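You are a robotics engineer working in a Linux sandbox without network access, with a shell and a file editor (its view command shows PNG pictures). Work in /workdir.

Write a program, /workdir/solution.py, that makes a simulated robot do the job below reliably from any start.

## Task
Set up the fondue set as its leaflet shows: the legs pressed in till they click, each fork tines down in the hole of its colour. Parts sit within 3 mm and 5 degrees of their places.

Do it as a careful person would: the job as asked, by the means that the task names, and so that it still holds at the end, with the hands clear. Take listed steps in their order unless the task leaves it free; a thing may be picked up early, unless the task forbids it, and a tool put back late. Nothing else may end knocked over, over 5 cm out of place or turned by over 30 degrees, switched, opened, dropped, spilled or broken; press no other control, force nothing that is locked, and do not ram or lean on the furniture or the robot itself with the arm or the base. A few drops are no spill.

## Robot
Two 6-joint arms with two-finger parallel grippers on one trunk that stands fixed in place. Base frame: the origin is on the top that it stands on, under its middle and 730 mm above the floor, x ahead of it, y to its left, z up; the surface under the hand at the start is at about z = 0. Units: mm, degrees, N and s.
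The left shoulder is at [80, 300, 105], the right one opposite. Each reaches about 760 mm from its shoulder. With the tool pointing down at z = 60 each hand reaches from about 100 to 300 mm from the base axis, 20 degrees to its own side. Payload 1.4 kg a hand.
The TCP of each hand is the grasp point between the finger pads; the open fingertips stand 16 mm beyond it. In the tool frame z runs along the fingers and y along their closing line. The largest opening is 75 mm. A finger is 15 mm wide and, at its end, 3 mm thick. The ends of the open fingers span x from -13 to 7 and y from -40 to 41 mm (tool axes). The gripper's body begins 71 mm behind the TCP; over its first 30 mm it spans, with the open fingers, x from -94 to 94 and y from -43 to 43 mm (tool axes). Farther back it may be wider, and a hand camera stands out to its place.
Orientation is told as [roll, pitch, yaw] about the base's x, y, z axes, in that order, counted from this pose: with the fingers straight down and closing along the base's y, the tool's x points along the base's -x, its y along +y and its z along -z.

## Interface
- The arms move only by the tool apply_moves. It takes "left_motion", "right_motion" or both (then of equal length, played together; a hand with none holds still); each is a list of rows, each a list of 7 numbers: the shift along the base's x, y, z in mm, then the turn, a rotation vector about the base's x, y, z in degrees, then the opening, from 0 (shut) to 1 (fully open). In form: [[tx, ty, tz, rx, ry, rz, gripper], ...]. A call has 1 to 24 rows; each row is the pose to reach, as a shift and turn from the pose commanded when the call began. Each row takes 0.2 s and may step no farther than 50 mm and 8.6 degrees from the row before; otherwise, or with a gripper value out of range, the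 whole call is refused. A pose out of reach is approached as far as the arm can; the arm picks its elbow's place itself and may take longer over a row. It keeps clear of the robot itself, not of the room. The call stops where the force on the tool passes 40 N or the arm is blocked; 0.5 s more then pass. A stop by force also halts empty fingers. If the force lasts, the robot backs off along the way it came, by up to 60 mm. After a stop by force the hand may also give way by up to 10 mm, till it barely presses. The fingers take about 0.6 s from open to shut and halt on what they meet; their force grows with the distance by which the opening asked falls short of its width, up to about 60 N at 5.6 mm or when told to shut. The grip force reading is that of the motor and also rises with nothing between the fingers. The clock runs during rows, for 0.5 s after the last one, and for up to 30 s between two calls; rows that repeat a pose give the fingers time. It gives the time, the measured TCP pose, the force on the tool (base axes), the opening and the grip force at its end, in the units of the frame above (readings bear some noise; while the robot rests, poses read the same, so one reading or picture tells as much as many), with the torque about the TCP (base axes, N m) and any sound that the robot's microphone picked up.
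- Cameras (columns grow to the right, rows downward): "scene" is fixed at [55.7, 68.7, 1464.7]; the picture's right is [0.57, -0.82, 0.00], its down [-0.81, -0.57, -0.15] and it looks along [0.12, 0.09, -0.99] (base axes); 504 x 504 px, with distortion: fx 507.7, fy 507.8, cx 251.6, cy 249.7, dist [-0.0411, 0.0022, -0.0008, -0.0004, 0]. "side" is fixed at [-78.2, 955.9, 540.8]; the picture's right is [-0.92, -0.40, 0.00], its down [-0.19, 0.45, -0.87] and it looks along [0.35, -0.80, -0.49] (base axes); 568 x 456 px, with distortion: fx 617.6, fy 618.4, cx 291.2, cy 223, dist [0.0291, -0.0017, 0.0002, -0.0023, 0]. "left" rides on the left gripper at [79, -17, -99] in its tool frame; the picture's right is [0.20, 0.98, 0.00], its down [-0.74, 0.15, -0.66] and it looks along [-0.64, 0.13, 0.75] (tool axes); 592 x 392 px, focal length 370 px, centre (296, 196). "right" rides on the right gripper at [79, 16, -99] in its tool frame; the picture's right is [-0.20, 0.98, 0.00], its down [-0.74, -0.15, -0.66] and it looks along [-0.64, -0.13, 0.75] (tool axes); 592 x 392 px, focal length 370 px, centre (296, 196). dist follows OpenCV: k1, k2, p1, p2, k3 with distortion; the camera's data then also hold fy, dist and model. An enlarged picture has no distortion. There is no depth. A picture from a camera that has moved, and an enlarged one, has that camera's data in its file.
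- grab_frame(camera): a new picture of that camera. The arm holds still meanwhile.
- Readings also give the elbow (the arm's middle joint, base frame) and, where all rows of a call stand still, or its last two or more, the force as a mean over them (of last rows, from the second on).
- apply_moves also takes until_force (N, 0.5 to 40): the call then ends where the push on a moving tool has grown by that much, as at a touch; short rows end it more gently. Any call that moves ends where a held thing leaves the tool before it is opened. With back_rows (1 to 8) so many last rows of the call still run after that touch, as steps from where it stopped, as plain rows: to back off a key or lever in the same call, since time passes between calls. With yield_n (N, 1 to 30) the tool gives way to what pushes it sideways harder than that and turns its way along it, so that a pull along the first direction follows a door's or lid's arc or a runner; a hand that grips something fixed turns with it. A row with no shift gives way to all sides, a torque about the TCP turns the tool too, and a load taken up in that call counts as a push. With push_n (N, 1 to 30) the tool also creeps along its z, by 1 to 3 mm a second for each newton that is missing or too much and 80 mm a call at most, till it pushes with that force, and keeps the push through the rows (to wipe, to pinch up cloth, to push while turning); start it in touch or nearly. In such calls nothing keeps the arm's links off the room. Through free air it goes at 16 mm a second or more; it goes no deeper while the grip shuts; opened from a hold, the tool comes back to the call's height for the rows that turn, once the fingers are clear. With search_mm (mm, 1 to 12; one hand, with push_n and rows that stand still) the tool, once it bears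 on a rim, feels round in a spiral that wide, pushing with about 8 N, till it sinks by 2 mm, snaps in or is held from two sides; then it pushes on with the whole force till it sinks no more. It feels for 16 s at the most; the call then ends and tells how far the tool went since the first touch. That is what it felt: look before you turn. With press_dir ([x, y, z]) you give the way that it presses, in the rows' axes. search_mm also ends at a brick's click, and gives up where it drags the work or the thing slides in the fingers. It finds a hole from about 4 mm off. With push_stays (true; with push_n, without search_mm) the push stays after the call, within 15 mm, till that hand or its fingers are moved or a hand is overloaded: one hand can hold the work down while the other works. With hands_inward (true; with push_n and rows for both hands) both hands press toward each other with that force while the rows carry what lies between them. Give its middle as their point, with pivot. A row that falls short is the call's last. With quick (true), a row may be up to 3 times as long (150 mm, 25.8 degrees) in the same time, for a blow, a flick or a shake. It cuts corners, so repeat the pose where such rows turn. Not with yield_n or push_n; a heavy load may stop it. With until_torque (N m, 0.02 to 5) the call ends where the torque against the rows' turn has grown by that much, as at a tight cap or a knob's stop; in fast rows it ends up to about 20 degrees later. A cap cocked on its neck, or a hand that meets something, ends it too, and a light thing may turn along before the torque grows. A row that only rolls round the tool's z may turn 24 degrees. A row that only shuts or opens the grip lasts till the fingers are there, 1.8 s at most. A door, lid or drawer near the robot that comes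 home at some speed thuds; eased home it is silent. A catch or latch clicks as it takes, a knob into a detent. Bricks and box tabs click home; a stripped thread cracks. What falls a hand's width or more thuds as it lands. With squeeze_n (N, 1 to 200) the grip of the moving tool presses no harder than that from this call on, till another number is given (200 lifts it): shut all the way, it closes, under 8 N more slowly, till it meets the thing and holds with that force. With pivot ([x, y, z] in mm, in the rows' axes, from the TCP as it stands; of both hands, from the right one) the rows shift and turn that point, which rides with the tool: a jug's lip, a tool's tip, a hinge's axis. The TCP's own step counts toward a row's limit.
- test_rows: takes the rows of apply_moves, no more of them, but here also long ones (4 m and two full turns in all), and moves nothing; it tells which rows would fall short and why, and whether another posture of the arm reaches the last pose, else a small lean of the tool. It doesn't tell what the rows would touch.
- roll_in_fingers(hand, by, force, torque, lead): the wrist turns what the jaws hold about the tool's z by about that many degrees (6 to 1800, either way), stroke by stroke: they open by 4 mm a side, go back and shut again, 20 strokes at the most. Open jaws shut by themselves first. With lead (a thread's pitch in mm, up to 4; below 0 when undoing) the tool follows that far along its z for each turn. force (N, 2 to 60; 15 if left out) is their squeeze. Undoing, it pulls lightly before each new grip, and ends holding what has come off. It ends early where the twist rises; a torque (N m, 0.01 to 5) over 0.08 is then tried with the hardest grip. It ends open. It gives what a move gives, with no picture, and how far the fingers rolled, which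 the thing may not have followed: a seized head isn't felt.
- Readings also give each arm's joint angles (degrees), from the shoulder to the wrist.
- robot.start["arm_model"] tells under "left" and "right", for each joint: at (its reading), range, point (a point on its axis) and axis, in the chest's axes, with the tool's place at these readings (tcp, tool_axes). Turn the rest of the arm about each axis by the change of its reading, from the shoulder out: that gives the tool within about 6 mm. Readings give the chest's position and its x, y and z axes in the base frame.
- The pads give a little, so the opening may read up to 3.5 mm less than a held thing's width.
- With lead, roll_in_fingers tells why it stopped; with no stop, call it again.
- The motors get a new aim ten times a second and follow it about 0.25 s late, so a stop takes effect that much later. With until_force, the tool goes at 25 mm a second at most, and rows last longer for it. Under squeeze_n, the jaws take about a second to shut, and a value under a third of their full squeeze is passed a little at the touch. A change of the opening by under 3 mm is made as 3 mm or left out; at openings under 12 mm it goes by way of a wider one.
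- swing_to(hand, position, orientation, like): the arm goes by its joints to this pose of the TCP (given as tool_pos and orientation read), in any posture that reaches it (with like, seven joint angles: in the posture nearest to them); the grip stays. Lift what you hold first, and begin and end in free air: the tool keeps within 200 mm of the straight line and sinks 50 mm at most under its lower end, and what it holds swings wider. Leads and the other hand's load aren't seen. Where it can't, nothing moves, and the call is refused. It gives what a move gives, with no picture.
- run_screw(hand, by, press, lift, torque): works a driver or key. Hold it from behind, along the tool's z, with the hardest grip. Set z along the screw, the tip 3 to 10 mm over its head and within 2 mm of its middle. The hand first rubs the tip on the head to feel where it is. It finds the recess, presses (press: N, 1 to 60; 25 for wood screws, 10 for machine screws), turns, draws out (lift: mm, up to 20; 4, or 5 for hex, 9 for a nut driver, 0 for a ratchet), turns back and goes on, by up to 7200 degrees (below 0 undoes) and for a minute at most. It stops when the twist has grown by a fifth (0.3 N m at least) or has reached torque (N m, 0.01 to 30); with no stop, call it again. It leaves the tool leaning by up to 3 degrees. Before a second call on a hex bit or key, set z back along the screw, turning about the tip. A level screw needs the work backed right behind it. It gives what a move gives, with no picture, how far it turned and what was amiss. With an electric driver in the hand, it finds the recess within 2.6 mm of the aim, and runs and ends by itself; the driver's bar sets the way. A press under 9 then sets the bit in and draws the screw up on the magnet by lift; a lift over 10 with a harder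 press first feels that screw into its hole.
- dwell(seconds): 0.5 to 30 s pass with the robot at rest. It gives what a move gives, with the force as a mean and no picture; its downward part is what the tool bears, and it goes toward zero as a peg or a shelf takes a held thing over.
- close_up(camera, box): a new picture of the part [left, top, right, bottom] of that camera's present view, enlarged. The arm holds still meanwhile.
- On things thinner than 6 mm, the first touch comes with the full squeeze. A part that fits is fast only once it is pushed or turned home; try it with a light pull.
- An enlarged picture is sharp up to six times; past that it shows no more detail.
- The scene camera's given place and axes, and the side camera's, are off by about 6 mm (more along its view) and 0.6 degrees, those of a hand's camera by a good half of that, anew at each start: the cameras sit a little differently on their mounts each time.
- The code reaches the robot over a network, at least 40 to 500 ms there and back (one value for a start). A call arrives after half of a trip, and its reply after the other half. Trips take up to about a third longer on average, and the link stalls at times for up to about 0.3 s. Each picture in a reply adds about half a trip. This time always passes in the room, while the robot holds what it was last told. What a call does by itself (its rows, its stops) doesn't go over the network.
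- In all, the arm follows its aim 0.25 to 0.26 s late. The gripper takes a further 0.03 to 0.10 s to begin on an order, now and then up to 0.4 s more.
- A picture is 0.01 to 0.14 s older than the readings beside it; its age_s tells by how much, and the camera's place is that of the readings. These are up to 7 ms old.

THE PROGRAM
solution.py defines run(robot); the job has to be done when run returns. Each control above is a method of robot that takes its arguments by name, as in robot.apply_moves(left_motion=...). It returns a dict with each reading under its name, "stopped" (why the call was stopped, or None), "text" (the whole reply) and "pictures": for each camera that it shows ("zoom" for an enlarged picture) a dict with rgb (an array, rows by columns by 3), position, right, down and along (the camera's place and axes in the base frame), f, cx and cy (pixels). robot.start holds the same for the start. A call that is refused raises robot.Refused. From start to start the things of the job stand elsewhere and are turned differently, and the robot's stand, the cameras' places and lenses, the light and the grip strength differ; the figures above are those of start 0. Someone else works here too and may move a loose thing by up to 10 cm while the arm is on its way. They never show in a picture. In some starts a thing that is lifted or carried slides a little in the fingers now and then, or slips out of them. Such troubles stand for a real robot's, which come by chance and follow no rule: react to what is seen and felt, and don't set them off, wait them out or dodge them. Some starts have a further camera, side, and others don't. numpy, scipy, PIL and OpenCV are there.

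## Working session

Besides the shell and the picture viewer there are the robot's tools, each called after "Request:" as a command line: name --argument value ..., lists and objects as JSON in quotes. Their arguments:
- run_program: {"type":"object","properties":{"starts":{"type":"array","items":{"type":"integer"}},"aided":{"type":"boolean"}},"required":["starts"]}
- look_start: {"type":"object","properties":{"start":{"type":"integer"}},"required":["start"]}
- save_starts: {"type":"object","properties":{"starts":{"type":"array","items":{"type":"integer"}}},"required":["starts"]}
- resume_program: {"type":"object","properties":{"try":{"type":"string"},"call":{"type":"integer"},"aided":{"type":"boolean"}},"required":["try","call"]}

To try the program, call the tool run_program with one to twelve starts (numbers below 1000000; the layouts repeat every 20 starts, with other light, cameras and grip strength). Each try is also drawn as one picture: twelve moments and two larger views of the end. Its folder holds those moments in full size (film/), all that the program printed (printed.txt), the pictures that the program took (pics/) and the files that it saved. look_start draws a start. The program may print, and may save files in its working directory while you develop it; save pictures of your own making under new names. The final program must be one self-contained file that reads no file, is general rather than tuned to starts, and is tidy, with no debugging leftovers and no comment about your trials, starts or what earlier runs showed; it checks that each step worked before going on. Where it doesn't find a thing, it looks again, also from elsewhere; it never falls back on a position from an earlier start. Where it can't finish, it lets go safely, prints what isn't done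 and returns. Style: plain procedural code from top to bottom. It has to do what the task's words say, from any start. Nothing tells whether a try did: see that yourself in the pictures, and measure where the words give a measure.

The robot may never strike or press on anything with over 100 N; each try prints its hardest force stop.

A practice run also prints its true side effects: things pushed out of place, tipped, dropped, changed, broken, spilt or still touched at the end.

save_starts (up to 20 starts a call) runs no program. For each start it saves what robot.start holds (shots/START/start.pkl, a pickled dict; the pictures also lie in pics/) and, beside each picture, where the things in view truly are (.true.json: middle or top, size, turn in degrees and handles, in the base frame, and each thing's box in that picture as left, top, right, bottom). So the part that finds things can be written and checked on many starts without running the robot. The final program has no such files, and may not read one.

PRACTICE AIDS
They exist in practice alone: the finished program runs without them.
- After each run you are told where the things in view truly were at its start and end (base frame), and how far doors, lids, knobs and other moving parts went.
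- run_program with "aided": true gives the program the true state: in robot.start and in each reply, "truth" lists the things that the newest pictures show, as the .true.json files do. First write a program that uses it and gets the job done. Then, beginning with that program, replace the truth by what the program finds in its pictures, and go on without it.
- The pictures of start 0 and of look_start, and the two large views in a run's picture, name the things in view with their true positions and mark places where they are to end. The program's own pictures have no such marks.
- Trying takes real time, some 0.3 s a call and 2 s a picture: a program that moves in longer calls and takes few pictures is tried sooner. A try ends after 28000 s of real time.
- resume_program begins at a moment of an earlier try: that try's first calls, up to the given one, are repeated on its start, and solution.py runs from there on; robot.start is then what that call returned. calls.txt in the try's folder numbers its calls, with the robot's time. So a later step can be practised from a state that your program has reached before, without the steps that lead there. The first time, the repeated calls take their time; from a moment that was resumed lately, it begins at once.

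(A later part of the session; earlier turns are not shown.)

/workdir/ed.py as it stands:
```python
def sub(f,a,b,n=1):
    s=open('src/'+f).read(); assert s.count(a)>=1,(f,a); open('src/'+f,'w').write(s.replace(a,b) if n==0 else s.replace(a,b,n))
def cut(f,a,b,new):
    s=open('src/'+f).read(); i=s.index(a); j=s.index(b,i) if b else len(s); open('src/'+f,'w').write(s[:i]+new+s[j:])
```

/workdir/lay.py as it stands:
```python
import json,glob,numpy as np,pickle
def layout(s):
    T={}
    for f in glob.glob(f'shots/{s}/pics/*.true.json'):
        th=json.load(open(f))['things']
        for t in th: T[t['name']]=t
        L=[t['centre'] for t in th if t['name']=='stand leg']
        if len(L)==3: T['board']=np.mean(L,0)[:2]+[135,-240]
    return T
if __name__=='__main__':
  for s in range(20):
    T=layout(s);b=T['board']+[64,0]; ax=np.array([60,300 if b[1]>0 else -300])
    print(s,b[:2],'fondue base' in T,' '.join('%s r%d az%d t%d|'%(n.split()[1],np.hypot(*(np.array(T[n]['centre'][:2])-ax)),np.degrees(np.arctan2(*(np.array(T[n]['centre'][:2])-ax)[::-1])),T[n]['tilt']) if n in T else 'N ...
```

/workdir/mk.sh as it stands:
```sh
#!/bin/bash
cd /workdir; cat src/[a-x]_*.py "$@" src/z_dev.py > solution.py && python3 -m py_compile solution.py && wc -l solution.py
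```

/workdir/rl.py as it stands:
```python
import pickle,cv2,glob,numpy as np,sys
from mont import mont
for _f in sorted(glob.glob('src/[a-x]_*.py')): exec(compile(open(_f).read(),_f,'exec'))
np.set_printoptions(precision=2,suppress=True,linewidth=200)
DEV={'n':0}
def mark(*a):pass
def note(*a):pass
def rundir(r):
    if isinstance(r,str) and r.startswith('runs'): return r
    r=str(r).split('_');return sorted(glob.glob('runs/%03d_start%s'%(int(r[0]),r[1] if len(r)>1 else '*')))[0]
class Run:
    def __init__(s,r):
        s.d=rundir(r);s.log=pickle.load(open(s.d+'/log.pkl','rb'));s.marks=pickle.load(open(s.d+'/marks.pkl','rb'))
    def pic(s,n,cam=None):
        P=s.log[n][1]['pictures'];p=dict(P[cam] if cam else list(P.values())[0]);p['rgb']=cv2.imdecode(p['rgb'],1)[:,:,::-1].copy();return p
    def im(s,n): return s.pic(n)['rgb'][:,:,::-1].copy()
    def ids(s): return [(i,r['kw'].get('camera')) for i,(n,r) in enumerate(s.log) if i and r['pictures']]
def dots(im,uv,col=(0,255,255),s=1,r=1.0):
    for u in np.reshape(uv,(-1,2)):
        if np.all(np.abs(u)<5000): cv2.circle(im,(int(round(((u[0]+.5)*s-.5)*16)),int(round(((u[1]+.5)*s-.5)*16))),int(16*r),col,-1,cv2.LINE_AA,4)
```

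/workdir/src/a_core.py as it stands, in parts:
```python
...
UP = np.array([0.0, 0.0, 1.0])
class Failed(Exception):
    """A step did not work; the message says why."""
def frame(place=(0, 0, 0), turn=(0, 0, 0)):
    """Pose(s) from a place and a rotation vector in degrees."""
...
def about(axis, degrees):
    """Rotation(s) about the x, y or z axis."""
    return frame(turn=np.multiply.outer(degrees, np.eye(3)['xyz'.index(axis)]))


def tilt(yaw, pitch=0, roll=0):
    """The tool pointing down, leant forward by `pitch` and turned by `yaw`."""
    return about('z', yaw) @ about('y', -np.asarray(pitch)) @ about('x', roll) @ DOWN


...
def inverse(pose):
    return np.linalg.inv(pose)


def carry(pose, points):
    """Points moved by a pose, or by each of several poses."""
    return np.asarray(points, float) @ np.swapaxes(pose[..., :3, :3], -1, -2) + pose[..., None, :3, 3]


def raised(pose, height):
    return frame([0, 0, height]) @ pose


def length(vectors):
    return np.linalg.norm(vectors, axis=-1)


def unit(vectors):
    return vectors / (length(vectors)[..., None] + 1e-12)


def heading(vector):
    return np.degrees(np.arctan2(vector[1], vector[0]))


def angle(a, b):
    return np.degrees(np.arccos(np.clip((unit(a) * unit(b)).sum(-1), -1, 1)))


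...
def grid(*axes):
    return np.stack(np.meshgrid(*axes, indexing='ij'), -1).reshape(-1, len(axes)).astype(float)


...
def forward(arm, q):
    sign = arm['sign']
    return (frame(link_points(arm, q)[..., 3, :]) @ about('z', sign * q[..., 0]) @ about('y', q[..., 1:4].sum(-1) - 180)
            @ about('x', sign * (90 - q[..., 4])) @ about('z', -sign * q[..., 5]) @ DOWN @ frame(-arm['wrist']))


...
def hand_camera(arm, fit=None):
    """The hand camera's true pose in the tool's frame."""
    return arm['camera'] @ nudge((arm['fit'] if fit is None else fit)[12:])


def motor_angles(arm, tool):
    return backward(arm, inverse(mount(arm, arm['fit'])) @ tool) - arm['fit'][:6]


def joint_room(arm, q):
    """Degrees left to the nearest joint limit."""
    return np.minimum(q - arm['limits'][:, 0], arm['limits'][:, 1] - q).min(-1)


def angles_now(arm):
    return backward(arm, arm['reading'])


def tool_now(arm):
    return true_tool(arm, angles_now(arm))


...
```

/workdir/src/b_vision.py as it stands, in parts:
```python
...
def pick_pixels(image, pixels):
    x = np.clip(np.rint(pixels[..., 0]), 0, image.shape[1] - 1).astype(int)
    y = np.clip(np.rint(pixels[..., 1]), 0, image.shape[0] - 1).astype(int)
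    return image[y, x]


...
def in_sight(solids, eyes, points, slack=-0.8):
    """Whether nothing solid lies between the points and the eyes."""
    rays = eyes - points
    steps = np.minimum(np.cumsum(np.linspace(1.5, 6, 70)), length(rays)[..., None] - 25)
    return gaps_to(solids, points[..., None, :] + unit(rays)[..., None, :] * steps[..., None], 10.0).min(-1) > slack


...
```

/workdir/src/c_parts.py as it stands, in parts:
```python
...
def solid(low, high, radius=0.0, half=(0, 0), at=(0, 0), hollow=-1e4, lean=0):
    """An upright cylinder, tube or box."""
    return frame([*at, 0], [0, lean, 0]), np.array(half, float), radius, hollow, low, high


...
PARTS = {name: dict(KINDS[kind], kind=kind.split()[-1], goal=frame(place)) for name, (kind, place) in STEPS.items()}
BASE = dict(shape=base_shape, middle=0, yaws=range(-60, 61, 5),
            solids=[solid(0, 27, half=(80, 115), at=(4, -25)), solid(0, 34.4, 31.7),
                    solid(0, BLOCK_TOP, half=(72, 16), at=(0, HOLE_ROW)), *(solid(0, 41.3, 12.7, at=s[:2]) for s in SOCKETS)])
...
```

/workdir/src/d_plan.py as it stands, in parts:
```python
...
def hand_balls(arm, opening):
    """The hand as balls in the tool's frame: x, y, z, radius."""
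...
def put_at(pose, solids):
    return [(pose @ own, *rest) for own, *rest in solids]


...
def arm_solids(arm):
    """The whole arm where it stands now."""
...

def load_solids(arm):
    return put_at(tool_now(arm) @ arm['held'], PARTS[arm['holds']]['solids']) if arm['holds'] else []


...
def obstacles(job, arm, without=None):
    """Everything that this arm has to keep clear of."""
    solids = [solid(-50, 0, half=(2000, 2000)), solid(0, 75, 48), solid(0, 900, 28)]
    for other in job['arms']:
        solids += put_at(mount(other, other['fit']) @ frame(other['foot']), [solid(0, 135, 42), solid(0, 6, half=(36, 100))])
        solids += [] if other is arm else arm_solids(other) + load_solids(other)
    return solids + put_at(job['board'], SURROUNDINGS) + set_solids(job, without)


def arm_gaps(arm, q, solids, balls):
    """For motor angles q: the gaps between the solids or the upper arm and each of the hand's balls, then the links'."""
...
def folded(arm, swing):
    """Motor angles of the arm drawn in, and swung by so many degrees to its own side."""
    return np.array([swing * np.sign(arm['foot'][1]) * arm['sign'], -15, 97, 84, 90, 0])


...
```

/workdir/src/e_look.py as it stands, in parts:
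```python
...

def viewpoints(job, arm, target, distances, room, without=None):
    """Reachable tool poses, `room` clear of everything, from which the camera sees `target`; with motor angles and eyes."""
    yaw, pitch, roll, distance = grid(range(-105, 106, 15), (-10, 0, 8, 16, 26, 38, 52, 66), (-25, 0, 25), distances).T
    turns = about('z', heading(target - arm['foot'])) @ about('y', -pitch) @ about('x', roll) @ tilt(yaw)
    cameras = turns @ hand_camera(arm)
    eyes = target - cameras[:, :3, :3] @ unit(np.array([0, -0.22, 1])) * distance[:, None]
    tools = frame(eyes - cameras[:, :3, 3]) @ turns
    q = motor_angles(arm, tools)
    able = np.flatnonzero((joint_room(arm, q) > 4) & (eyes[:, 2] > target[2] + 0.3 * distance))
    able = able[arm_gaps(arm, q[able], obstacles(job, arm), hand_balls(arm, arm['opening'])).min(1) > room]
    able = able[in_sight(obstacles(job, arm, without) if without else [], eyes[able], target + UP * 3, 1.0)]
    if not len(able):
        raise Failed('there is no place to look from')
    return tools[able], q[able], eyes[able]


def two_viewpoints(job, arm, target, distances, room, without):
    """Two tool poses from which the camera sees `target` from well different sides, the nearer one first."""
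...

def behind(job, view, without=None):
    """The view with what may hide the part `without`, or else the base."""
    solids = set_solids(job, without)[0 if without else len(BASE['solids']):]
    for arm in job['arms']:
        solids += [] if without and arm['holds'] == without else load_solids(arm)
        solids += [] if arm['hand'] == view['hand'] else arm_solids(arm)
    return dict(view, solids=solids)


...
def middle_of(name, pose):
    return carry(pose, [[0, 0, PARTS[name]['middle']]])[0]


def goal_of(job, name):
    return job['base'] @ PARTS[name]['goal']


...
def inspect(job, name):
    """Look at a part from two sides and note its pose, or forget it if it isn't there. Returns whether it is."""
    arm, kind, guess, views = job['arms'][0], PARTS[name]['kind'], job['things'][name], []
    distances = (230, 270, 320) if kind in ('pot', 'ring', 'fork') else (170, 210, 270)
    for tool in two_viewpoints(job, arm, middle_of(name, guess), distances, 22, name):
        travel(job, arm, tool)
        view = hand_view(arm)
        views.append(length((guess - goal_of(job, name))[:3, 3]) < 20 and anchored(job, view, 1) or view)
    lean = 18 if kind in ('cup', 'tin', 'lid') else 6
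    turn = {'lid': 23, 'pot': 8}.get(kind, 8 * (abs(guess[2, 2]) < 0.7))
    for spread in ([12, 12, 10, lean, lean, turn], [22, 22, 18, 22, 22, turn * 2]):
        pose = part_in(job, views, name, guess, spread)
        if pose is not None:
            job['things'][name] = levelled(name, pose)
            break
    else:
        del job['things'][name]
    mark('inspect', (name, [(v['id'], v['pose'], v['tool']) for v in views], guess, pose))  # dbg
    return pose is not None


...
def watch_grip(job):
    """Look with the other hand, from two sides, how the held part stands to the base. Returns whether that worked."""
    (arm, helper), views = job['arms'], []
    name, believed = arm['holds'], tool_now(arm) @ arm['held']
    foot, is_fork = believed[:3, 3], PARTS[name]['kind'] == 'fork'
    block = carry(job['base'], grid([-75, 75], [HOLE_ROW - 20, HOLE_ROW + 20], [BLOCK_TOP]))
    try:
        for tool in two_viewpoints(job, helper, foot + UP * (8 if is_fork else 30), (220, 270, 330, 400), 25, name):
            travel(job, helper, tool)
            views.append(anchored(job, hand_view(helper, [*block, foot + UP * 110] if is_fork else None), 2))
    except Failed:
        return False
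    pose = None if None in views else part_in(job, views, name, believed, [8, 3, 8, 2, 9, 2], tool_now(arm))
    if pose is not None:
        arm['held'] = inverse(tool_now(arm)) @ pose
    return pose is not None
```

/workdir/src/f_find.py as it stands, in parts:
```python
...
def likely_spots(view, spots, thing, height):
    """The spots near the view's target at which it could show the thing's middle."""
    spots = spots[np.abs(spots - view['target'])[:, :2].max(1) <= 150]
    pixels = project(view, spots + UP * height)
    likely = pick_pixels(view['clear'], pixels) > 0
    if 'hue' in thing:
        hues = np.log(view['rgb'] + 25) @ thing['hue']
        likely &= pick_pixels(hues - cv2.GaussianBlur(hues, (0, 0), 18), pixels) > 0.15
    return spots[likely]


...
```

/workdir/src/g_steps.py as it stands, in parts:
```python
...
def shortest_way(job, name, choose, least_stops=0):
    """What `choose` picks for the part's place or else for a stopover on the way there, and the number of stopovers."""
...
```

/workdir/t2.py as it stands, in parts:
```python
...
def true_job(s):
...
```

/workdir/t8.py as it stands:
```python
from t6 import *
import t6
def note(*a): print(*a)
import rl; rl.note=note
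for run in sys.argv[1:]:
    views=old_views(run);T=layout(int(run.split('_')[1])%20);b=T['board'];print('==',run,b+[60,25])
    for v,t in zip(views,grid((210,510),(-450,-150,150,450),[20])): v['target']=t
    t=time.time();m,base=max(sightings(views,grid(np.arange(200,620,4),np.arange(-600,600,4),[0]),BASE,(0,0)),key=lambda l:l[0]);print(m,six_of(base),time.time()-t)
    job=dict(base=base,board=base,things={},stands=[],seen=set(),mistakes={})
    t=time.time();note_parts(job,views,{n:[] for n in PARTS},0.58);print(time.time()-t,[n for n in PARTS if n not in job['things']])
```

```bash
cd /workdir && python3 - <<'E'
from ed import *
cut('f_find.py',"        hues = np.log(view","    return spots[likely]","""        hues = np.clip(128 + 100 * np.log(view['rgb'] + 25) @ thing['hue'], 0, 255).astype(np.uint8)
        likely &= pick_pixels(cv2.subtract(hues, cv2.medianBlur(hues, 51)), pixels) > 18
""")
E
python3 t8.py 12_14 11_3 12_5 12_1| grep  "fork\|\[\]"
```

```text
leads red fork 0.58 0.62[258. -69.  27.]89 0.33[238.   4.  27.]89 0.33[347. 578.  17.]89
leads yellow fork 0.58 0.58[259.  14.  27.]89 0.39[529. 248.  17.]89 0.39[363.  -7.  27.]89
leads green fork 0.58 0.49[ 259. -111.   27.]89 0.41[ 273. -111.   27.]89 0.37[ 238. -111.   27.]89
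leads blue fork 0.58 0.69[258. -28.  27.]89 0.46[205. 459.  27.]89 0.46[205. 447.  27.]89
32.30558705329895 []
leads red fork 0.58 0.77[211.  36.  27.]89 0.34[324. 108.  27.]89 0.34[324.   6.  27.]89
leads yellow fork 0.58 0.71[211. 120.  27.]89 0.53[204. 120.  27.]89 0.49[220. 120.  27.]89
leads green fork 0.58 0.66[211.  -6.  27.]89 0.52[204.  -6.  27.]89 0.50[220.  -6.  27.]89
leads blue fork 0.58 0.73[210.  78.  27.]89 0.58[199.  78.  27.]89 0.57[220.  78.  27.]89
29.64097762107849 []
leads red fork 0.58 0.72[201.  38.  27.]89 0.49[190.  38.  27.]89 0.35[308.  21.  27.]89
leads yellow fork 0.58 0.63[200. 123.  27.]89 0.53[208. 123.  27.]89 0.37[308.  21.  27.]89
leads green fork 0.58 0.71[201.  -4.  27.]89 0.55[191.  -4.  27.]89 0.55[209.  -4.  27.]89
leads blue fork 0.58 0.67[200.  80.  27.]89 0.52[141. 587.  27.]89 0.51[208.  80.  27.]89
leads red fork 0.58 0.73[ 243. -410.   27.]89 0.60[ 253. -410.   27.]89 0.47[ 227. -410.   27.]89
leads yellow fork 0.58 0.61[ 244. -326.   27.]89 0.29[ 524. -104.   17.]89 0.28[ 524. -118.   17.]89
leads green fork 0.58 0.63[ 243. -452.   27.]89 0.53[ 252. -452.   27.]89 0.40[ 233. -452.   27.]89
leads blue fork 0.58 0.74[ 243. -368.   27.]89 0.43[196. 136.  27.]89 0.41[195. 116.  27.]89
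```

```bash
cd /workdir && cat > t9.py <<'E'
# offline: helper viewpoints for every goal, and fork stopovers
from t2 import *
for s in map(int,sys.argv[1:]):
    job=true_job(s);arm,helper=job['arms'];out=[]
    job['rests']=[part for name, pose in job['things'].items() if PARTS[name]['kind'] == 'fork' for part in put_at(pose, [solid(0, 178, 25)])]
    for n,p in PARTS.items():
        t=time.time()
        try: g,stops=shortest_way(job,n,choose_grasp)
        except Failed as e: out.append(n+' NOWAY');job['things'][n]=goal_of(job,n);continue
        if stops:
            arm.update(holds=n,held=inverse(g));del job['things'][n];pl,k=shortest_way(job,n,choose_place);arm['holds']=None;job['things'][n]=pl
            g,k2=shortest_way(job,n,choose_grasp);out.append('(stop %d %d %d %s %d %.0fs)'%(stops,k,k2,middle_of(n,pl).round(),heading(-pl[:2,2]),time.time()-t))
        arm.update(holds=n,held=inverse(g));del job['things'][n];pl,_=shortest_way(job,n,choose_place)
        arm['reading']=forward(arm,motor_angles(arm,raised(pl,p['entry']+8)@g))
        foot=raised(pl,p['entry']+8)[:3,3];tg=foot+UP*(8 if 'fork' in n else 30)
        try:
            T=two_viewpoints(job,helper,tg,(220,270,330,400),25,n);E=(T@hand_camera(helper))[:,:3,3]-tg
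            out.append('%s %d/%d/%d'%(n[:3],length(E[0]),length(E[1]),angle(E[0],E[1])))
        except Failed: out.append(n[:3]+' NONE')
        arm.update(holds=None,reading=arm['command']);job['things'][n]=goal_of(job,n)
    print(s,layout(s)['board'],' '.join(out))
E
python3 t9.py 0 1 3 14 7 9
```

```text
0 [320. 240.] cup NONE tin NONE lid NONE leg NONE leg NONE leg NONE rin NONE pot 399/269/57 red NONE yel NONE gre NONE blu NONE
1 [ 370. -160.] cup NONE tin NONE lid NONE leg NONE leg NONE leg NONE rin NONE pot 269/269/57 (stop 1 1 0 [ 260. -170.   15.] 80 3s) red NONE (stop 1 1 0 [ 260. -170.   15.] 80 2s) yel NONE gre NONE (stop 1 1 0 [ 260. -170.   15.] 80 2s) blu NONE
3 [320. 290.] cup NONE tin NONE lid NONE leg NONE leg NONE leg NONE rin NONE pot 269/329/32 red NONE yel NONE gre NONE blu NONE
14 [370. 190.] cup NONE tin NONE lid NONE leg NONE leg NONE leg NONE rin NONE pot NONE red NONE yel NONE gre NONE blu NONE
7 [370. 190.] cup NONE tin NONE lid NONE leg NONE leg NONE leg NONE rin NONE pot NONE red NONE yel NONE gre NONE blu NONE
9 [320. 290.] cup NONE tin NONE lid NONE leg NONE leg NONE leg NONE rin NONE pot NONE red NONE yel NONE gre NONE blu NONE
```

```bash
cd /workdir && python3 - <<'E'
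from ed import *
sub('d_plan.py',"""        solids += [] if other is arm else arm_solids(other) + load_solids(other)
""","""        solids += [] if other is arm else arm_solids(other) + load_solids(other, without)
""")
sub('d_plan.py',"""def load_solids(arm):
    return put_at(tool_now(arm) @ arm['held'], PARTS[arm['holds']]['solids']) if arm['holds'] else []
""","""def load_solids(arm, without=None):
    return [] if arm['holds'] in (None, without) else put_at(tool_now(arm) @ arm['held'], PARTS[arm['holds']]['solids'])
""")
sub('e_look.py',"solids += [] if without and arm['holds'] == without else load_solids(arm)","solids += load_solids(arm, without)")
sub('f_find.py',"pixels) > 18","pixels) > 20")
E
python3 t9.py 0 1 3 14 7 9 2 4
```

```text
0 [320. 240.] cup NONE tin NONE lid NONE leg 329/329/56 leg 269/269/52 leg 269/219/78 rin NONE pot 329/269/59 red 399/269/68 yel 269/219/78 gre 269/219/77 blu 269/219/77
1 [ 370. -160.] cup NONE tin NONE lid NONE leg 329/329/73 leg 329/329/67 leg 269/399/62 rin NONE pot 269/269/57 (stop 1 1 0 [ 260. -170.   15.] 80 3s) red 399/399/30 (stop 1 1 0 [ 260. -170.   15.] 80 3s) yel 399/399/24 gre 399/269/36 (stop 1 1 0 [ 260. -170.   15.] 80 3s) blu 329/269/48
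3 [320. 290.] cup NONE tin NONE lid NONE leg 329/329/57 leg 269/269/53 leg 269/329/77 rin NONE pot 329/329/59 red 269/329/70 yel 269/219/77 gre 269/219/77 blu 219/329/60
14 [370. 190.] cup NONE tin NONE lid NONE leg 329/269/71 leg 269/329/76 leg 269/269/76 rin NONE pot NONE red 399/269/71 yel 399/269/62 gre 399/269/62 blu 399/269/67
7 [370. 190.] cup NONE tin NONE lid NONE leg 329/269/71 leg 269/329/76 leg 269/269/76 rin NONE pot NONE red 399/269/71 yel 399/269/62 gre 399/269/62 blu 399/269/68
9 [320. 290.] cup NONE tin NONE lid NONE leg 329/329/58 leg 269/269/53 leg 269/329/78 rin NONE pot NONE red 269/219/72 yel 269/219/77 gre 269/219/77 blu 219/329/60
2 [320. 240.] cup NONE tin NONE lid NONE leg 329/329/56 leg 269/269/52 leg 269/219/78 rin NONE pot NONE red 399/269/68 yel 269/219/78 gre 269/219/77 blu 269/219/77
4 [320. 290.] cup NONE tin NONE lid NONE leg 269/269/52 leg 269/269/53 leg 269/329/77 rin NONE pot 329/329/59 red 269/219/72 yel 269/219/77 gre 269/219/77 blu 219/329/60
```

```bash
cd /workdir && python3 - <<'E'
from ed import *
cut('e_look.py','def viewpoints(','def behind(','''def viewpoints(job, arm, target, distances, room):
    """Reachable tool poses, `room` clear of everything, that point the camera at `target`; with motor angles and eyes."""
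    yaw, pitch, roll, distance = grid(range(-105, 106, 15), (-10, 0, 8, 16, 26, 38, 52, 66), (-25, 0, 25), distances).T
    turns = about('z', heading(target - arm['foot'])) @ about('y', -pitch) @ about('x', roll) @ tilt(yaw)
    cameras = turns @ hand_camera(arm)
    eyes = target - cameras[:, :3, :3] @ unit(np.array([0, -0.22, 1])) * distance[:, None]
    tools = frame(eyes - cameras[:, :3, 3]) @ turns
    q = motor_angles(arm, tools)
    able = np.flatnonzero((joint_room(arm, q) > 4) & (eyes[:, 2] > target[2] + 0.3 * distance))
    able = able[arm_gaps(arm, q[able], obstacles(job, arm), hand_balls(arm, arm['opening'])).min(1) > room]
    if not len(able):
        raise Failed('there is no place to look from')
    return tools[able], q[able], eyes[able]


def two_viewpoints(job, arm, target, distances, name, points):
    """Two tool poses from which the camera sees most of a part's `points`, from well different sides."""
    tools, q, eyes = viewpoints(job, arm, target, distances, 24)
    seen = in_sight(obstacles(job, arm, name), eyes[:, None], points).mean(1)
    rays, way = eyes - target, np.abs(q - angles_now(arm)).max(1)
    cost = length(rays) / 100 + np.abs(angle(rays, UP) - 40) / 25 + np.abs(q[:, 4] - 90) / 60 + np.abs(q[:, 5]) / 150 - 8 * seen
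    sides = unit(rays[:, :2])
    pairs = (cost + way / 150)[:, None] + cost + 8 * (sides @ sides.T) ** 2 + np.abs(q[:, None] - q).max(-1) / 150
    note('viewpoints', len(q), seen[list(np.unravel_index(pairs.argmin(), pairs.shape))])  # dbg
    return tools[list(np.unravel_index(pairs.argmin(), pairs.shape))]


def outline_points(thing, pose, count):
    """Some points spread over a thing's outline."""
    edges = thing['shape'](np.array([-200.0, 0, 400]))
    return carry(pose, edges[np.linspace(0, len(edges) - 1, count).astype(int), :3])


''')
sub('e_look.py',"two_viewpoints(job, arm, middle_of(name, guess), distances, 22, name):","two_viewpoints(job, arm, middle_of(name, guess), distances, name, outline_points(PARTS[name], guess, 15)):")
sub('e_look.py',"""    try:
        for tool in two_viewpoints(job, helper, foot + UP * (8 if is_fork else 30), (220, 270, 330, 400), 25, name):
""","""    points = np.vstack([outline_points(PARTS[name], believed, 13), outline_points(BASE, job['base'], 13)])
    try:
        for tool in two_viewpoints(job, helper, foot + UP * 10, (220, 270, 330, 400), name, points):
""")
s=open('t9.py').read()
s=s.replace("tg=foot+UP*(8 if 'fork' in n else 30)","tg=foot+UP*10;P1=outline_points(p,raised(pl,p['entry']+8),13);P2=outline_points(BASE,job['base'],13)").replace("(220,270,330,400),25,n)","(220,270,330,400),n,np.vstack([P1,P2]))")
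s=s.replace("'%s %d/%d/%d'%(n[:3],length(E[0]),length(E[1]),angle(E[0],E[1]))","'%s %d/%d/%d'%(n[:3],length(E[0]),length(E[1]),angle(E[0],E[1]))+''.join('[%d,%d]'%tuple(in_sight(obstacles(job,helper,n),e+tg,P).sum() for P in (P1,P2)) for e in E)")
open('t9.py','w').write(s)
E
time python3 t9.py 0 1 3 14
```

```text
0 [320. 240.] cup 329/329/56[6,10][2,12] tin 269/329/61[6,13][0,11] lid 269/269/54[4,12][8,12] leg 269/329/59[6,12][2,11] leg 269/329/59[7,11][2,11] leg 329/219/68[4,10][7,10] rin 269/269/56[10,12][11,11] pot 329/399/56[10,11][7,12] red 399/269/68[7,10][8,7] yel 329/269/73[8,10][8,8] gre 269/219/72[8,8][8,10] blu 269/219/72[8,8][8,10]
1 [ 370. -160.] cup 269/329/69[5,9][6,11] tin 329/269/68[6,9][6,13] lid 269/329/77[9,11][9,8] leg 269/399/59[6,12][6,12] leg 269/219/63[5,9][6,10] leg 269/329/73[6,10][7,9] rin 269/269/76[10,11][10,9] pot 269/269/56[12,11][9,11] (stop 1 1 0 [ 260. -170.   15.] 80 3s) red 399/399/53[6,4][7,10] (stop 1 1 0 [ 260. -170.   15.] 80 3s) yel 329/399/57[8,10][6,4] gre 269/329/60[9,10][6,3] (stop 1 1 0 [ 260. -170.   15.] 80 3s) blu 269/399/60[8,10][9,2]
3 [320. 290.] cup 329/329/53[2,11][6,10] tin 329/329/53[6,12][3,13] lid 269/269/48[9,12][6,12] leg 329/329/57[7,12][3,11] leg 329/399/52[5,11][7,12] leg 269/329/57[7,11][3,10] rin 219/269/56[11,11][9,12] pot 329/399/55[11,10][6,12] red 269/219/72[8,8][8,10] yel 269/219/77[8,9][8,10] gre 219/329/60[8,10][7,11] blu 219/329/60[8,10][7,10]
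14 [370. 190.] cup 269/329/49[7,11][7,11] tin 269/329/60[6,13][0,11] lid 269/329/78[9,12][3,11] leg 399/329/55[6,12][4,12] leg 269/219/75[6,11][6,10] leg 269/219/63[6,10][6,10] rin 269/269/56[10,12][9,11] pot 329/329/64[9,11][4,11] red 329/399/69[8,10][8,10] yel 399/329/67[8,10][8,8] gre 399/269/67[7,10][8,8] blu 269/329/69[8,8][8,10]
real	0m34.920s
user	0m47.854s
sys	0m0.416s
```

```bash
cd /workdir && python3 - <<'E'
from t2 import *
for s in (0,1,3,14):
    job=true_job(s)
    for n in PARTS: job['things'][n]=goal_of(job,n)
    print(s,[(forward(a,folded(a,0))[:3,3].round(),arm_gaps(a,folded(a,0)[None],obstacles(job,a),hand_balls(a,75)).min().round()) for a in job['arms']])
E
./mk.sh
```

```text
0 [(array([261., 300., 210.]), np.float64(55.0)), (array([ 261., -300.,  210.]), np.float64(63.0))]
1 [(array([ 261., -300.,  210.]), np.float64(63.0)), (array([261., 300., 210.]), np.float64(63.0))]
3 [(array([261., 300., 210.]), np.float64(57.0)), (array([ 261., -300.,  210.]), np.float64(60.0))]
14 [(array([261., 300., 210.]), np.float64(63.0)), (array([ 261., -300.,  210.]), np.float64(63.0))]
1419 solution.py
```

Request:
run_program --starts '[21,25,34,22,30,37]' --aided true

```text
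start 21: the program ran to its end; ended at 163 s after 61 calls; force stops 0; side effects: fondue burner is still touched; picture: runs/013_start21/film.png
truly, at the start (base frame, mm): burner cup middle [293.0, -94.0, 24.0], turned 178.0 degrees; fuel tin middle [148.0, -270.0, 15.0], turned -175.0 degrees; burner lid middle [157.0, -349.0, 15.0], turned -95.0 degrees; pot ring middle [475.0, -405.0, 16.0], turned -90.0 degrees; fondue pot middle [400.0, 86.0, 41.0], turned 17.0 degrees; fondue fork middle [311.0, -419.0, 27.0], turned -90.0 degrees; fondue fork middle [311.0, -335.0, 27.0], turned -90.0 degrees; fondue fork middle [311.0, -461.0, 27.0], turned -90.0 degrees; fondue fork middle [311.0, -377.0, 27.0], turned -90.0 degrees; stand leg middle [235.0, 130.0, 60.0], turned -90.0 degrees; stand leg middle [235.0, 80.0, 60.0], turned -90.0 degrees; stand leg middle [235.0, 30.0, 60.0], turned -90.0 degrees; red napkin middle [365.0, 348.0, 17.0], its own corners [[344.0, 452.0, 1.0], [272.0, 335.0, 5.0], [356.0, 204.0, 26.0], [467.0, 404.0, 1.0]], 35% lying open; fondue base middle [434.0, -160.0, 45.0], turned -90.0 degrees; grey work board middle [370.0, -160.0, 16.0], turned -90.0 degrees; fondue set leaflet middle [649.0, -201.0, 133.0], turned -90.0 degrees
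truly, at the end (base frame, mm): burner cup middle [430.0, -137.0, 52.0], turned 162.0 degrees; fuel tin middle [148.0, -270.0, 15.0], turned -175.0 degrees; burner lid middle [157.0, -349.0, 15.0], turned -95.0 degrees; pot ring middle [475.0, -405.0, 16.0], turned -90.0 degrees; fondue pot middle [400.0, 86.0, 41.0], turned 17.0 degrees; fondue fork middle [311.0, -419.0, 27.0], turned -90.0 degrees; fondue fork middle [311.0, -335.0, 27.0], turned -90.0 degrees; fondue fork middle [311.0, -461.0, 27.0], turned -90.0 degrees; fondue fork middle [311.0, -377.0, 27.0], turned -90.0 degrees; stand leg middle [235.0, 130.0, 60.0], turned -90.0 degrees; stand leg middle [235.0, 80.0, 60.0], turned -90.0 degrees; stand leg middle [235.0, 30.0, 60.0], turned -90.0 degrees; fondue base middle [434.0, -160.0, 45.0], turned -90.0 degrees; grey work board middle [370.0, -160.0, 16.0], turned -90.0 degrees; fondue set leaflet middle [649.0, -201.0, 133.0], turned -90.0 degrees
Traceback (most recent call last):
  File "solution.py", line 1413, in run
    _run(Spy(robot))
    ~~~~^^^^^^^^^^^^
  File "solution.py", line 1367, in run
    set_in(job, name)
    ~~~~~~^^^^^^^^^^^
  File "solution.py", line 1343, in set_in
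    leave(job, place, in_set=stops == 0)
    ~~~~~^^^^^^^^^^^^^^^^^^^^^^^^^^^^^^^
  File "solution.py", line 1270, in leave
    side(job, place[:3, 3] + [0, 0, part['entry']])  # dbg
    ^^^^
NameError: name 'side' is not defined. Did you mean: 'glide'?

start 25: the program ran to its end; ended at 155 s after 64 calls; force stops 0; side effects: fondue burner is still touched; picture: runs/013_start25/film.png
truly, at the start (base frame, mm): burner cup middle [257.0, 393.0, 24.0], turned -171.0 degrees; fuel tin middle [220.0, 295.0, 25.0], turned -90.0 degrees; burner lid middle [169.0, 215.0, 25.0], turned -122.0 degrees; pot ring middle [425.0, 45.0, 16.0], turned -90.0 degrees; fondue pot middle [365.0, 515.0, 41.0], turned 0.0 degrees; fondue fork middle [261.0, 31.0, 27.0], turned -90.0 degrees; fondue fork middle [261.0, 115.0, 27.0], turned -90.0 degrees; fondue fork middle [261.0, -11.0, 27.0], turned -90.0 degrees; fondue fork middle [261.0, 73.0, 27.0], turned -90.0 degrees; stand leg middle [185.0, 580.0, 60.0], turned -90.0 degrees; stand leg middle [185.0, 530.0, 60.0], turned -90.0 degrees; stand leg middle [185.0, 480.0, 60.0], turned -90.0 degrees; fondue base middle [384.0, 290.0, 45.0], turned -90.0 degrees; grey work board middle [320.0, 290.0, 16.0], turned -90.0 degrees; teal t-shirt middle [338.0, -161.0, 32.0], its own corners (two of the hem, then the upper outer ends) [[259.0, -165.0, 1.0], [331.0, -157.0, 1.0], [387.0, -259.0, 1.0], [283.0, -84.0, 1.0]], the middle of its top edge [422.0, -183.0, 5.0], 20% lying open; fondue set leaflet middle [598.0, 290.0, 133.0], turned -90.0 degrees
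truly, at the end (base frame, mm): burner cup middle [380.0, 315.0, 51.0], turned 164.0 degrees; fuel tin middle [220.0, 295.0, 25.0], turned -90.0 degrees; burner lid middle [169.0, 215.0, 25.0], turned -122.0 degrees; pot ring middle [425.0, 45.0, 16.0], turned -90.0 degrees; fondue pot middle [365.0, 515.0, 41.0], turned 0.0 degrees; fondue fork middle [261.0, 31.0, 27.0], turned -90.0 degrees; fondue fork middle [261.0, 115.0, 27.0], turned -90.0 degrees; fondue fork middle [261.0, -11.0, 27.0], turned -90.0 degrees; fondue fork middle [261.0, 73.0, 27.0], turned -90.0 degrees; stand leg middle [185.0, 580.0, 60.0], turned -90.0 degrees; stand leg middle [185.0, 530.0, 60.0], turned -90.0 degrees; stand leg middle [185.0, 480.0, 60.0], turned -90.0 degrees; fondue base middle [384.0, 290.0, 45.0], turned -90.0 degrees; grey work board middle [320.0, 290.0, 16.0], turned -90.0 degrees; fondue set leaflet middle [598.0, 290.0, 133.0], turned -90.0 degrees; teal t-shirt middle [338.0, -161.0, 32.0], its own corners (two of the hem, then the upper outer ends) [[259.0, -165.0, 1.0], [331.0, -157.0, 1.0], [387.0, -259.0, 1.0], [283.0, -84.0, 1.0]], the middle of its top edge [422.0, -183.0, 5.0], 20% lying open
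Traceback (most recent call last):
  File "solution.py", line 1413, in run
    _run(Spy(robot))
    ~~~~^^^^^^^^^^^^
  File "solution.py", line 1367, in run
    set_in(job, name)
    ~~~~~~^^^^^^^^^^^
  File "solution.py", line 1343, in set_in
    leave(job, place, in_set=stops == 0)
    ~~~~~^^^^^^^^^^^^^^^^^^^^^^^^^^^^^^^
  File "solution.py", line 1270, in leave
    side(job, place[:3, 3] + [0, 0, part['entry']])  # dbg
    ^^^^
NameError: name 'side' is not defined. Did you mean: 'glide'?

start 34: the program ran to its end; ended at 159 s after 63 calls; force stops 0; side effects: fondue burner is still touched; picture: runs/013_start34/film.png
truly, at the start (base frame, mm): burner cup middle [270.0, 285.0, 24.0], turned -90.0 degrees; fuel tin middle [298.0, 201.0, 25.0], turned -153.0 degrees; burner lid middle [192.0, 117.0, 22.0], turned -98.0 degrees; pot ring middle [475.0, -55.0, 16.0], turned -90.0 degrees; fondue pot middle [378.0, 439.0, 41.0], turned -165.0 degrees; fondue fork middle [311.0, -69.0, 27.0], turned -90.0 degrees; fondue fork middle [311.0, 15.0, 27.0], turned -90.0 degrees; fondue fork middle [311.0, -111.0, 27.0], turned -90.0 degrees; fondue fork middle [311.0, -27.0, 27.0], turned -90.0 degrees; stand leg middle [235.0, 480.0, 60.0], turned -90.0 degrees; stand leg middle [235.0, 430.0, 60.0], turned -90.0 degrees; stand leg middle [235.0, 380.0, 60.0], turned -90.0 degrees; teal t-shirt middle [388.0, -261.0, 32.0], its own corners (two of the hem, then the upper outer ends) [[309.0, -265.0, 1.0], [381.0, -257.0, 1.0], [437.0, -359.0, 1.0], [333.0, -184.0, 1.0]], the middle of its top edge [472.0, -283.0, 5.0], 20% lying open; lid middle [665.0, -230.0, 167.0], turned -90.0 degrees; red napkin middle [365.0, 698.0, 17.0], its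 own corners [[344.0, 802.0, 1.0], [272.0, 685.0, 5.0], [356.0, 554.0, 26.0], [467.0, 754.0, 1.0]], 35% lying open; lid middle [665.0, -380.0, 167.0], turned -90.0 degrees
truly, at the end (base frame, mm): burner cup middle [430.0, 215.0, 53.0], turned -89.0 degrees; fuel tin middle [298.0, 201.0, 25.0], turned -153.0 degrees; burner lid middle [192.0, 117.0, 22.0], turned -98.0 degrees; pot ring middle [475.0, -55.0, 16.0], turned -90.0 degrees; fondue pot middle [378.0, 439.0, 41.0], turned -165.0 degrees; fondue fork middle [311.0, -69.0, 27.0], turned -90.0 degrees; fondue fork middle [311.0, 15.0, 27.0], turned -90.0 degrees; fondue fork middle [311.0, -111.0, 27.0], turned -90.0 degrees; fondue fork middle [311.0, -27.0, 27.0], turned -90.0 degrees; stand leg middle [235.0, 480.0, 60.0], turned -90.0 degrees; stand leg middle [235.0, 430.0, 60.0], turned -90.0 degrees; stand leg middle [235.0, 380.0, 60.0], turned -90.0 degrees; fondue base middle [434.0, 190.0, 45.0], turned -90.0 degrees; grey work board middle [370.0, 190.0, 16.0], turned -90.0 degrees; fondue set leaflet middle [645.0, 190.0, 133.0], turned -90.0 degrees; teal t-shirt middle [388.0, -261.0, 32.0], its own corners (two of the hem, then the upper outer ends) [[309.0, -265.0, 1.0], [381.0, -257.0, 1.0], [437.0, -359.0, 1.0], [333.0, -184.0, 1.0]], the middle of its top edge [472.0, -283.0, 5.0], 20% lying open
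Traceback (most recent call last):
  File "solution.py", line 1413, in run
    _run(Spy(robot))
    ~~~~^^^^^^^^^^^^
  File "solution.py", line 1367, in run
    set_in(job, name)
    ~~~~~~^^^^^^^^^^^
  File "solution.py", line 1343, in set_in
    leave(job, place, in_set=stops == 0)
    ~~~~~^^^^^^^^^^^^^^^^^^^^^^^^^^^^^^^
  File "solution.py", line 1270, in leave
    side(job, place[:3, 3] + [0, 0, part['entry']])  # dbg
    ^^^^
NameError: name 'side' is not defined. Did you mean: 'glide'?

start 22: the program ran to its end; ended at 150 s after 57 calls; force stops 0; side effects: fondue burner is still touched; picture: runs/013_start22/film.png
truly, at the start (base frame, mm): burner cup middle [249.0, 325.0, 24.0], turned 17.0 degrees; fuel tin middle [115.0, 147.0, 15.0], turned -111.0 degrees; burner lid middle [240.0, 149.0, 25.0], turned -105.0 degrees; pot ring middle [425.0, -5.0, 16.0], turned -90.0 degrees; fondue pot middle [327.0, 472.0, 41.0], turned 20.0 degrees; fondue fork middle [261.0, -19.0, 27.0], turned -90.0 degrees; fondue fork middle [261.0, 65.0, 27.0], turned -90.0 degrees; fondue fork middle [261.0, -61.0, 27.0], turned -90.0 degrees; fondue fork middle [261.0, 23.0, 27.0], turned -90.0 degrees; stand leg middle [185.0, 530.0, 60.0], turned -90.0 degrees; stand leg middle [185.0, 480.0, 60.0], turned -90.0 degrees; stand leg middle [185.0, 430.0, 60.0], turned -90.0 degrees; fondue base middle [384.0, 240.0, 45.0], turned -90.0 degrees; teal t-shirt middle [338.0, -211.0, 32.0], its own corners (two of the hem, then the upper outer ends) [[259.0, -215.0, 1.0], [331.0, -207.0, 1.0], [387.0, -309.0, 1.0], [283.0, -134.0, 1.0]], the middle of its top edge [422.0, -233.0, 5.0], 20% lying open; grey work board middle [320.0, 240.0, 16.0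], turned -90.0 degrees; fondue set leaflet middle [595.0, 240.0, 133.0], turned -90.0 degrees
truly, at the end (base frame, mm): burner cup middle [380.0, 265.0, 51.0], turned 3.0 degrees; fuel tin middle [115.0, 147.0, 15.0], turned -111.0 degrees; burner lid middle [240.0, 149.0, 25.0], turned -105.0 degrees; pot ring middle [425.0, -5.0, 16.0], turned -90.0 degrees; fondue pot middle [327.0, 472.0, 41.0], turned 20.0 degrees; fondue fork middle [261.0, -19.0, 27.0], turned -90.0 degrees; fondue fork middle [261.0, 65.0, 27.0], turned -90.0 degrees; fondue fork middle [261.0, -61.0, 27.0], turned -90.0 degrees; fondue fork middle [261.0, 23.0, 27.0], turned -90.0 degrees; stand leg middle [185.0, 530.0, 60.0], turned -90.0 degrees; stand leg middle [185.0, 480.0, 60.0], turned -90.0 degrees; stand leg middle [185.0, 430.0, 60.0], turned -90.0 degrees; fondue base middle [384.0, 240.0, 45.0], turned -90.0 degrees; grey work board middle [320.0, 240.0, 16.0], turned -90.0 degrees; fondue set leaflet middle [595.0, 240.0, 133.0], turned -90.0 degrees; teal t-shirt middle [338.0, -211.0, 32.0], its own corners (two of the hem, then the upper outer ends) [[259.0, -215.0, 1.0], [331.0, -207.0, 1.0], [387.0, -309.0, 1.0], [283.0, -134.0, 1.0]], the middle of its top edge [422.0, -233.0, 5.0], 20% lying open
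Traceback (most recent call last):
  File "solution.py", line 1413, in run
    _run(Spy(robot))
    ~~~~^^^^^^^^^^^^
  File "solution.py", line 1367, in run
    set_in(job, name)
    ~~~~~~^^^^^^^^^^^
  File "solution.py", line 1343, in set_in
    leave(job, place, in_set=stops == 0)
    ~~~~~^^^^^^^^^^^^^^^^^^^^^^^^^^^^^^^
  File "solution.py", line 1270, in leave
    side(job, place[:3, 3] + [0, 0, part['entry']])  # dbg
    ^^^^
NameError: name 'side' is not defined. Did you mean: 'glide'?

start 30: the program ran to its end; ended at 259 s after 93 calls; force stops 0; side effects: fondue burner is still touched; picture: runs/013_start30/film.png
truly, at the start (base frame, mm): burner cup middle [125.0, 181.0, 14.0], turned 30.0 degrees; fuel tin middle [233.0, 321.0, 25.0], turned -175.0 degrees; burner lid middle [216.0, 187.0, 25.0], turned -23.0 degrees; pot ring middle [425.0, 45.0, 16.0], turned -90.0 degrees; fondue pot middle [395.0, 545.0, 41.0], turned 167.0 degrees; fondue fork middle [261.0, 31.0, 27.0], turned -90.0 degrees; fondue fork middle [261.0, 115.0, 27.0], turned -90.0 degrees; fondue fork middle [261.0, -11.0, 27.0], turned -90.0 degrees; fondue fork middle [261.0, 73.0, 27.0], turned -90.0 degrees; stand leg middle [185.0, 580.0, 60.0], turned -90.0 degrees; stand leg middle [185.0, 530.0, 60.0], turned -90.0 degrees; stand leg middle [185.0, 480.0, 60.0], turned -90.0 degrees; fondue base middle [384.0, 290.0, 45.0], turned -90.0 degrees; grey work board middle [320.0, 290.0, 16.0], turned -90.0 degrees; teal t-shirt middle [338.0, -161.0, 32.0], its own corners (two of the hem, then the upper outer ends) [[259.0, -165.0, 1.0], [331.0, -157.0, 1.0], [387.0, -259.0, 1.0], [283.0, -84.0, 1.0]], the middle of its top edge [422.0, -183.0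, 5.0], 20% lying open; fondue set leaflet middle [598.0, 275.0, 133.0], turned -90.0 degrees
truly, at the end (base frame, mm): burner cup middle [379.0, 314.0, 55.0], turned 72.0 degrees; fuel tin middle [233.0, 321.0, 25.0], turned -175.0 degrees; burner lid middle [216.0, 187.0, 25.0], turned -23.0 degrees; pot ring middle [425.0, 45.0, 16.0], turned -90.0 degrees; fondue pot middle [395.0, 545.0, 41.0], turned 167.0 degrees; fondue fork middle [261.0, 31.0, 27.0], turned -90.0 degrees; fondue fork middle [261.0, 115.0, 27.0], turned -90.0 degrees; fondue fork middle [261.0, -11.0, 27.0], turned -90.0 degrees; fondue fork middle [261.0, 73.0, 27.0], turned -90.0 degrees; stand leg middle [185.0, 580.0, 60.0], turned -90.0 degrees; stand leg middle [185.0, 530.0, 60.0], turned -90.0 degrees; stand leg middle [185.0, 480.0, 60.0], turned -90.0 degrees; fondue base middle [384.0, 290.0, 45.0], turned -90.0 degrees; grey work board middle [320.0, 290.0, 16.0], turned -90.0 degrees; fondue set leaflet middle [598.0, 275.0, 133.0], turned -90.0 degrees; teal t-shirt middle [338.0, -161.0, 32.0], its own corners (two of the hem, then the upper outer ends) [[259.0, -165.0, 1.0], [331.0, -157.0, 1.0], [387.0, -259.0, 1.0], [283.0, -84.0, 1.0]], the middle of its top edge [422.0, -183.0, 5.0], 20% lying open
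Traceback (most recent call last):
  File "solution.py", line 1413, in run
    _run(Spy(robot))
    ~~~~^^^^^^^^^^^^
  File "solution.py", line 1367, in run
    set_in(job, name)
    ~~~~~~^^^^^^^^^^^
  File "solution.py", line 1343, in set_in
    leave(job, place, in_set=stops == 0)
    ~~~~~^^^^^^^^^^^^^^^^^^^^^^^^^^^^^^^
  File "solution.py", line 1270, in leave
    side(job, place[:3, 3] + [0, 0, part['entry']])  # dbg
    ^^^^
NameError: name 'side' is not defined. Did you mean: 'glide'?

start 37: the program ran to its end; ended at 148 s after 61 calls; force stops 0; side effects: fondue burner is still touched; picture: runs/013_start37/film.png
truly, at the start (base frame, mm): burner cup middle [271.0, 248.0, 24.0], turned 93.0 degrees; fuel tin middle [190.0, 148.0, 20.0], turned -95.0 degrees; burner lid middle [153.0, 61.0, 15.0], turned 152.0 degrees; pot ring middle [475.0, -5.0, 16.0], turned -90.0 degrees; fondue pot middle [410.0, 503.0, 41.0], turned -2.0 degrees; fondue fork middle [311.0, -19.0, 27.0], turned -90.0 degrees; fondue fork middle [311.0, 65.0, 27.0], turned -90.0 degrees; fondue fork middle [311.0, -61.0, 27.0], turned -90.0 degrees; fondue fork middle [311.0, 23.0, 27.0], turned -90.0 degrees; stand leg middle [235.0, 530.0, 60.0], turned -90.0 degrees; stand leg middle [235.0, 480.0, 60.0], turned -90.0 degrees; stand leg middle [235.0, 430.0, 60.0], turned -90.0 degrees; teal t-shirt middle [388.0, -211.0, 32.0], its own corners (two of the hem, then the upper outer ends) [[309.0, -215.0, 1.0], [381.0, -207.0, 1.0], [437.0, -309.0, 1.0], [333.0, -134.0, 1.0]], the middle of its top edge [472.0, -233.0, 5.0], 20% lying open; fondue base middle [434.0, 240.0, 45.0], turned -90.0 degrees; grey work board middle [370.0, 240.0, 16.0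], turned -90.0 degrees; fondue set leaflet middle [645.0, 240.0, 133.0], turned -90.0 degrees
truly, at the end (base frame, mm): burner cup middle [430.0, 265.0, 52.0], turned 109.0 degrees; fuel tin middle [190.0, 148.0, 20.0], turned -95.0 degrees; burner lid middle [153.0, 61.0, 15.0], turned 152.0 degrees; pot ring middle [475.0, -5.0, 16.0], turned -90.0 degrees; fondue pot middle [410.0, 503.0, 41.0], turned -2.0 degrees; fondue fork middle [311.0, -19.0, 27.0], turned -90.0 degrees; fondue fork middle [311.0, 65.0, 27.0], turned -90.0 degrees; fondue fork middle [311.0, -61.0, 27.0], turned -90.0 degrees; fondue fork middle [311.0, 23.0, 27.0], turned -90.0 degrees; stand leg middle [235.0, 530.0, 60.0], turned -90.0 degrees; stand leg middle [235.0, 480.0, 60.0], turned -90.0 degrees; stand leg middle [235.0, 430.0, 60.0], turned -90.0 degrees; fondue base middle [434.0, 240.0, 45.0], turned -90.0 degrees; grey work board middle [370.0, 240.0, 16.0], turned -90.0 degrees; fondue set leaflet middle [645.0, 240.0, 133.0], turned -90.0 degrees; teal t-shirt middle [388.0, -211.0, 32.0], its own corners (two of the hem, then the upper outer ends) [[309.0, -215.0, 1.0], [381.0, -207.0, 1.0], [437.0, -309.0, 1.0], [333.0, -134.0, 1.0]], the middle of its top edge [472.0, -233.0, 5.0], 20% lying open
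Traceback (most recent call last):
  File "solution.py", line 1413, in run
    _run(Spy(robot))
    ~~~~^^^^^^^^^^^^
  File "solution.py", line 1367, in run
    set_in(job, name)
    ~~~~~~^^^^^^^^^^^
  File "solution.py", line 1343, in set_in
    leave(job, place, in_set=stops == 0)
    ~~~~~^^^^^^^^^^^^^^^^^^^^^^^^^^^^^^^
  File "solution.py", line 1270, in leave
    side(job, place[:3, 3] + [0, 0, part['entry']])  # dbg
    ^^^^
NameError: name 'side' is not defined. Did you mean: 'glide'?
```

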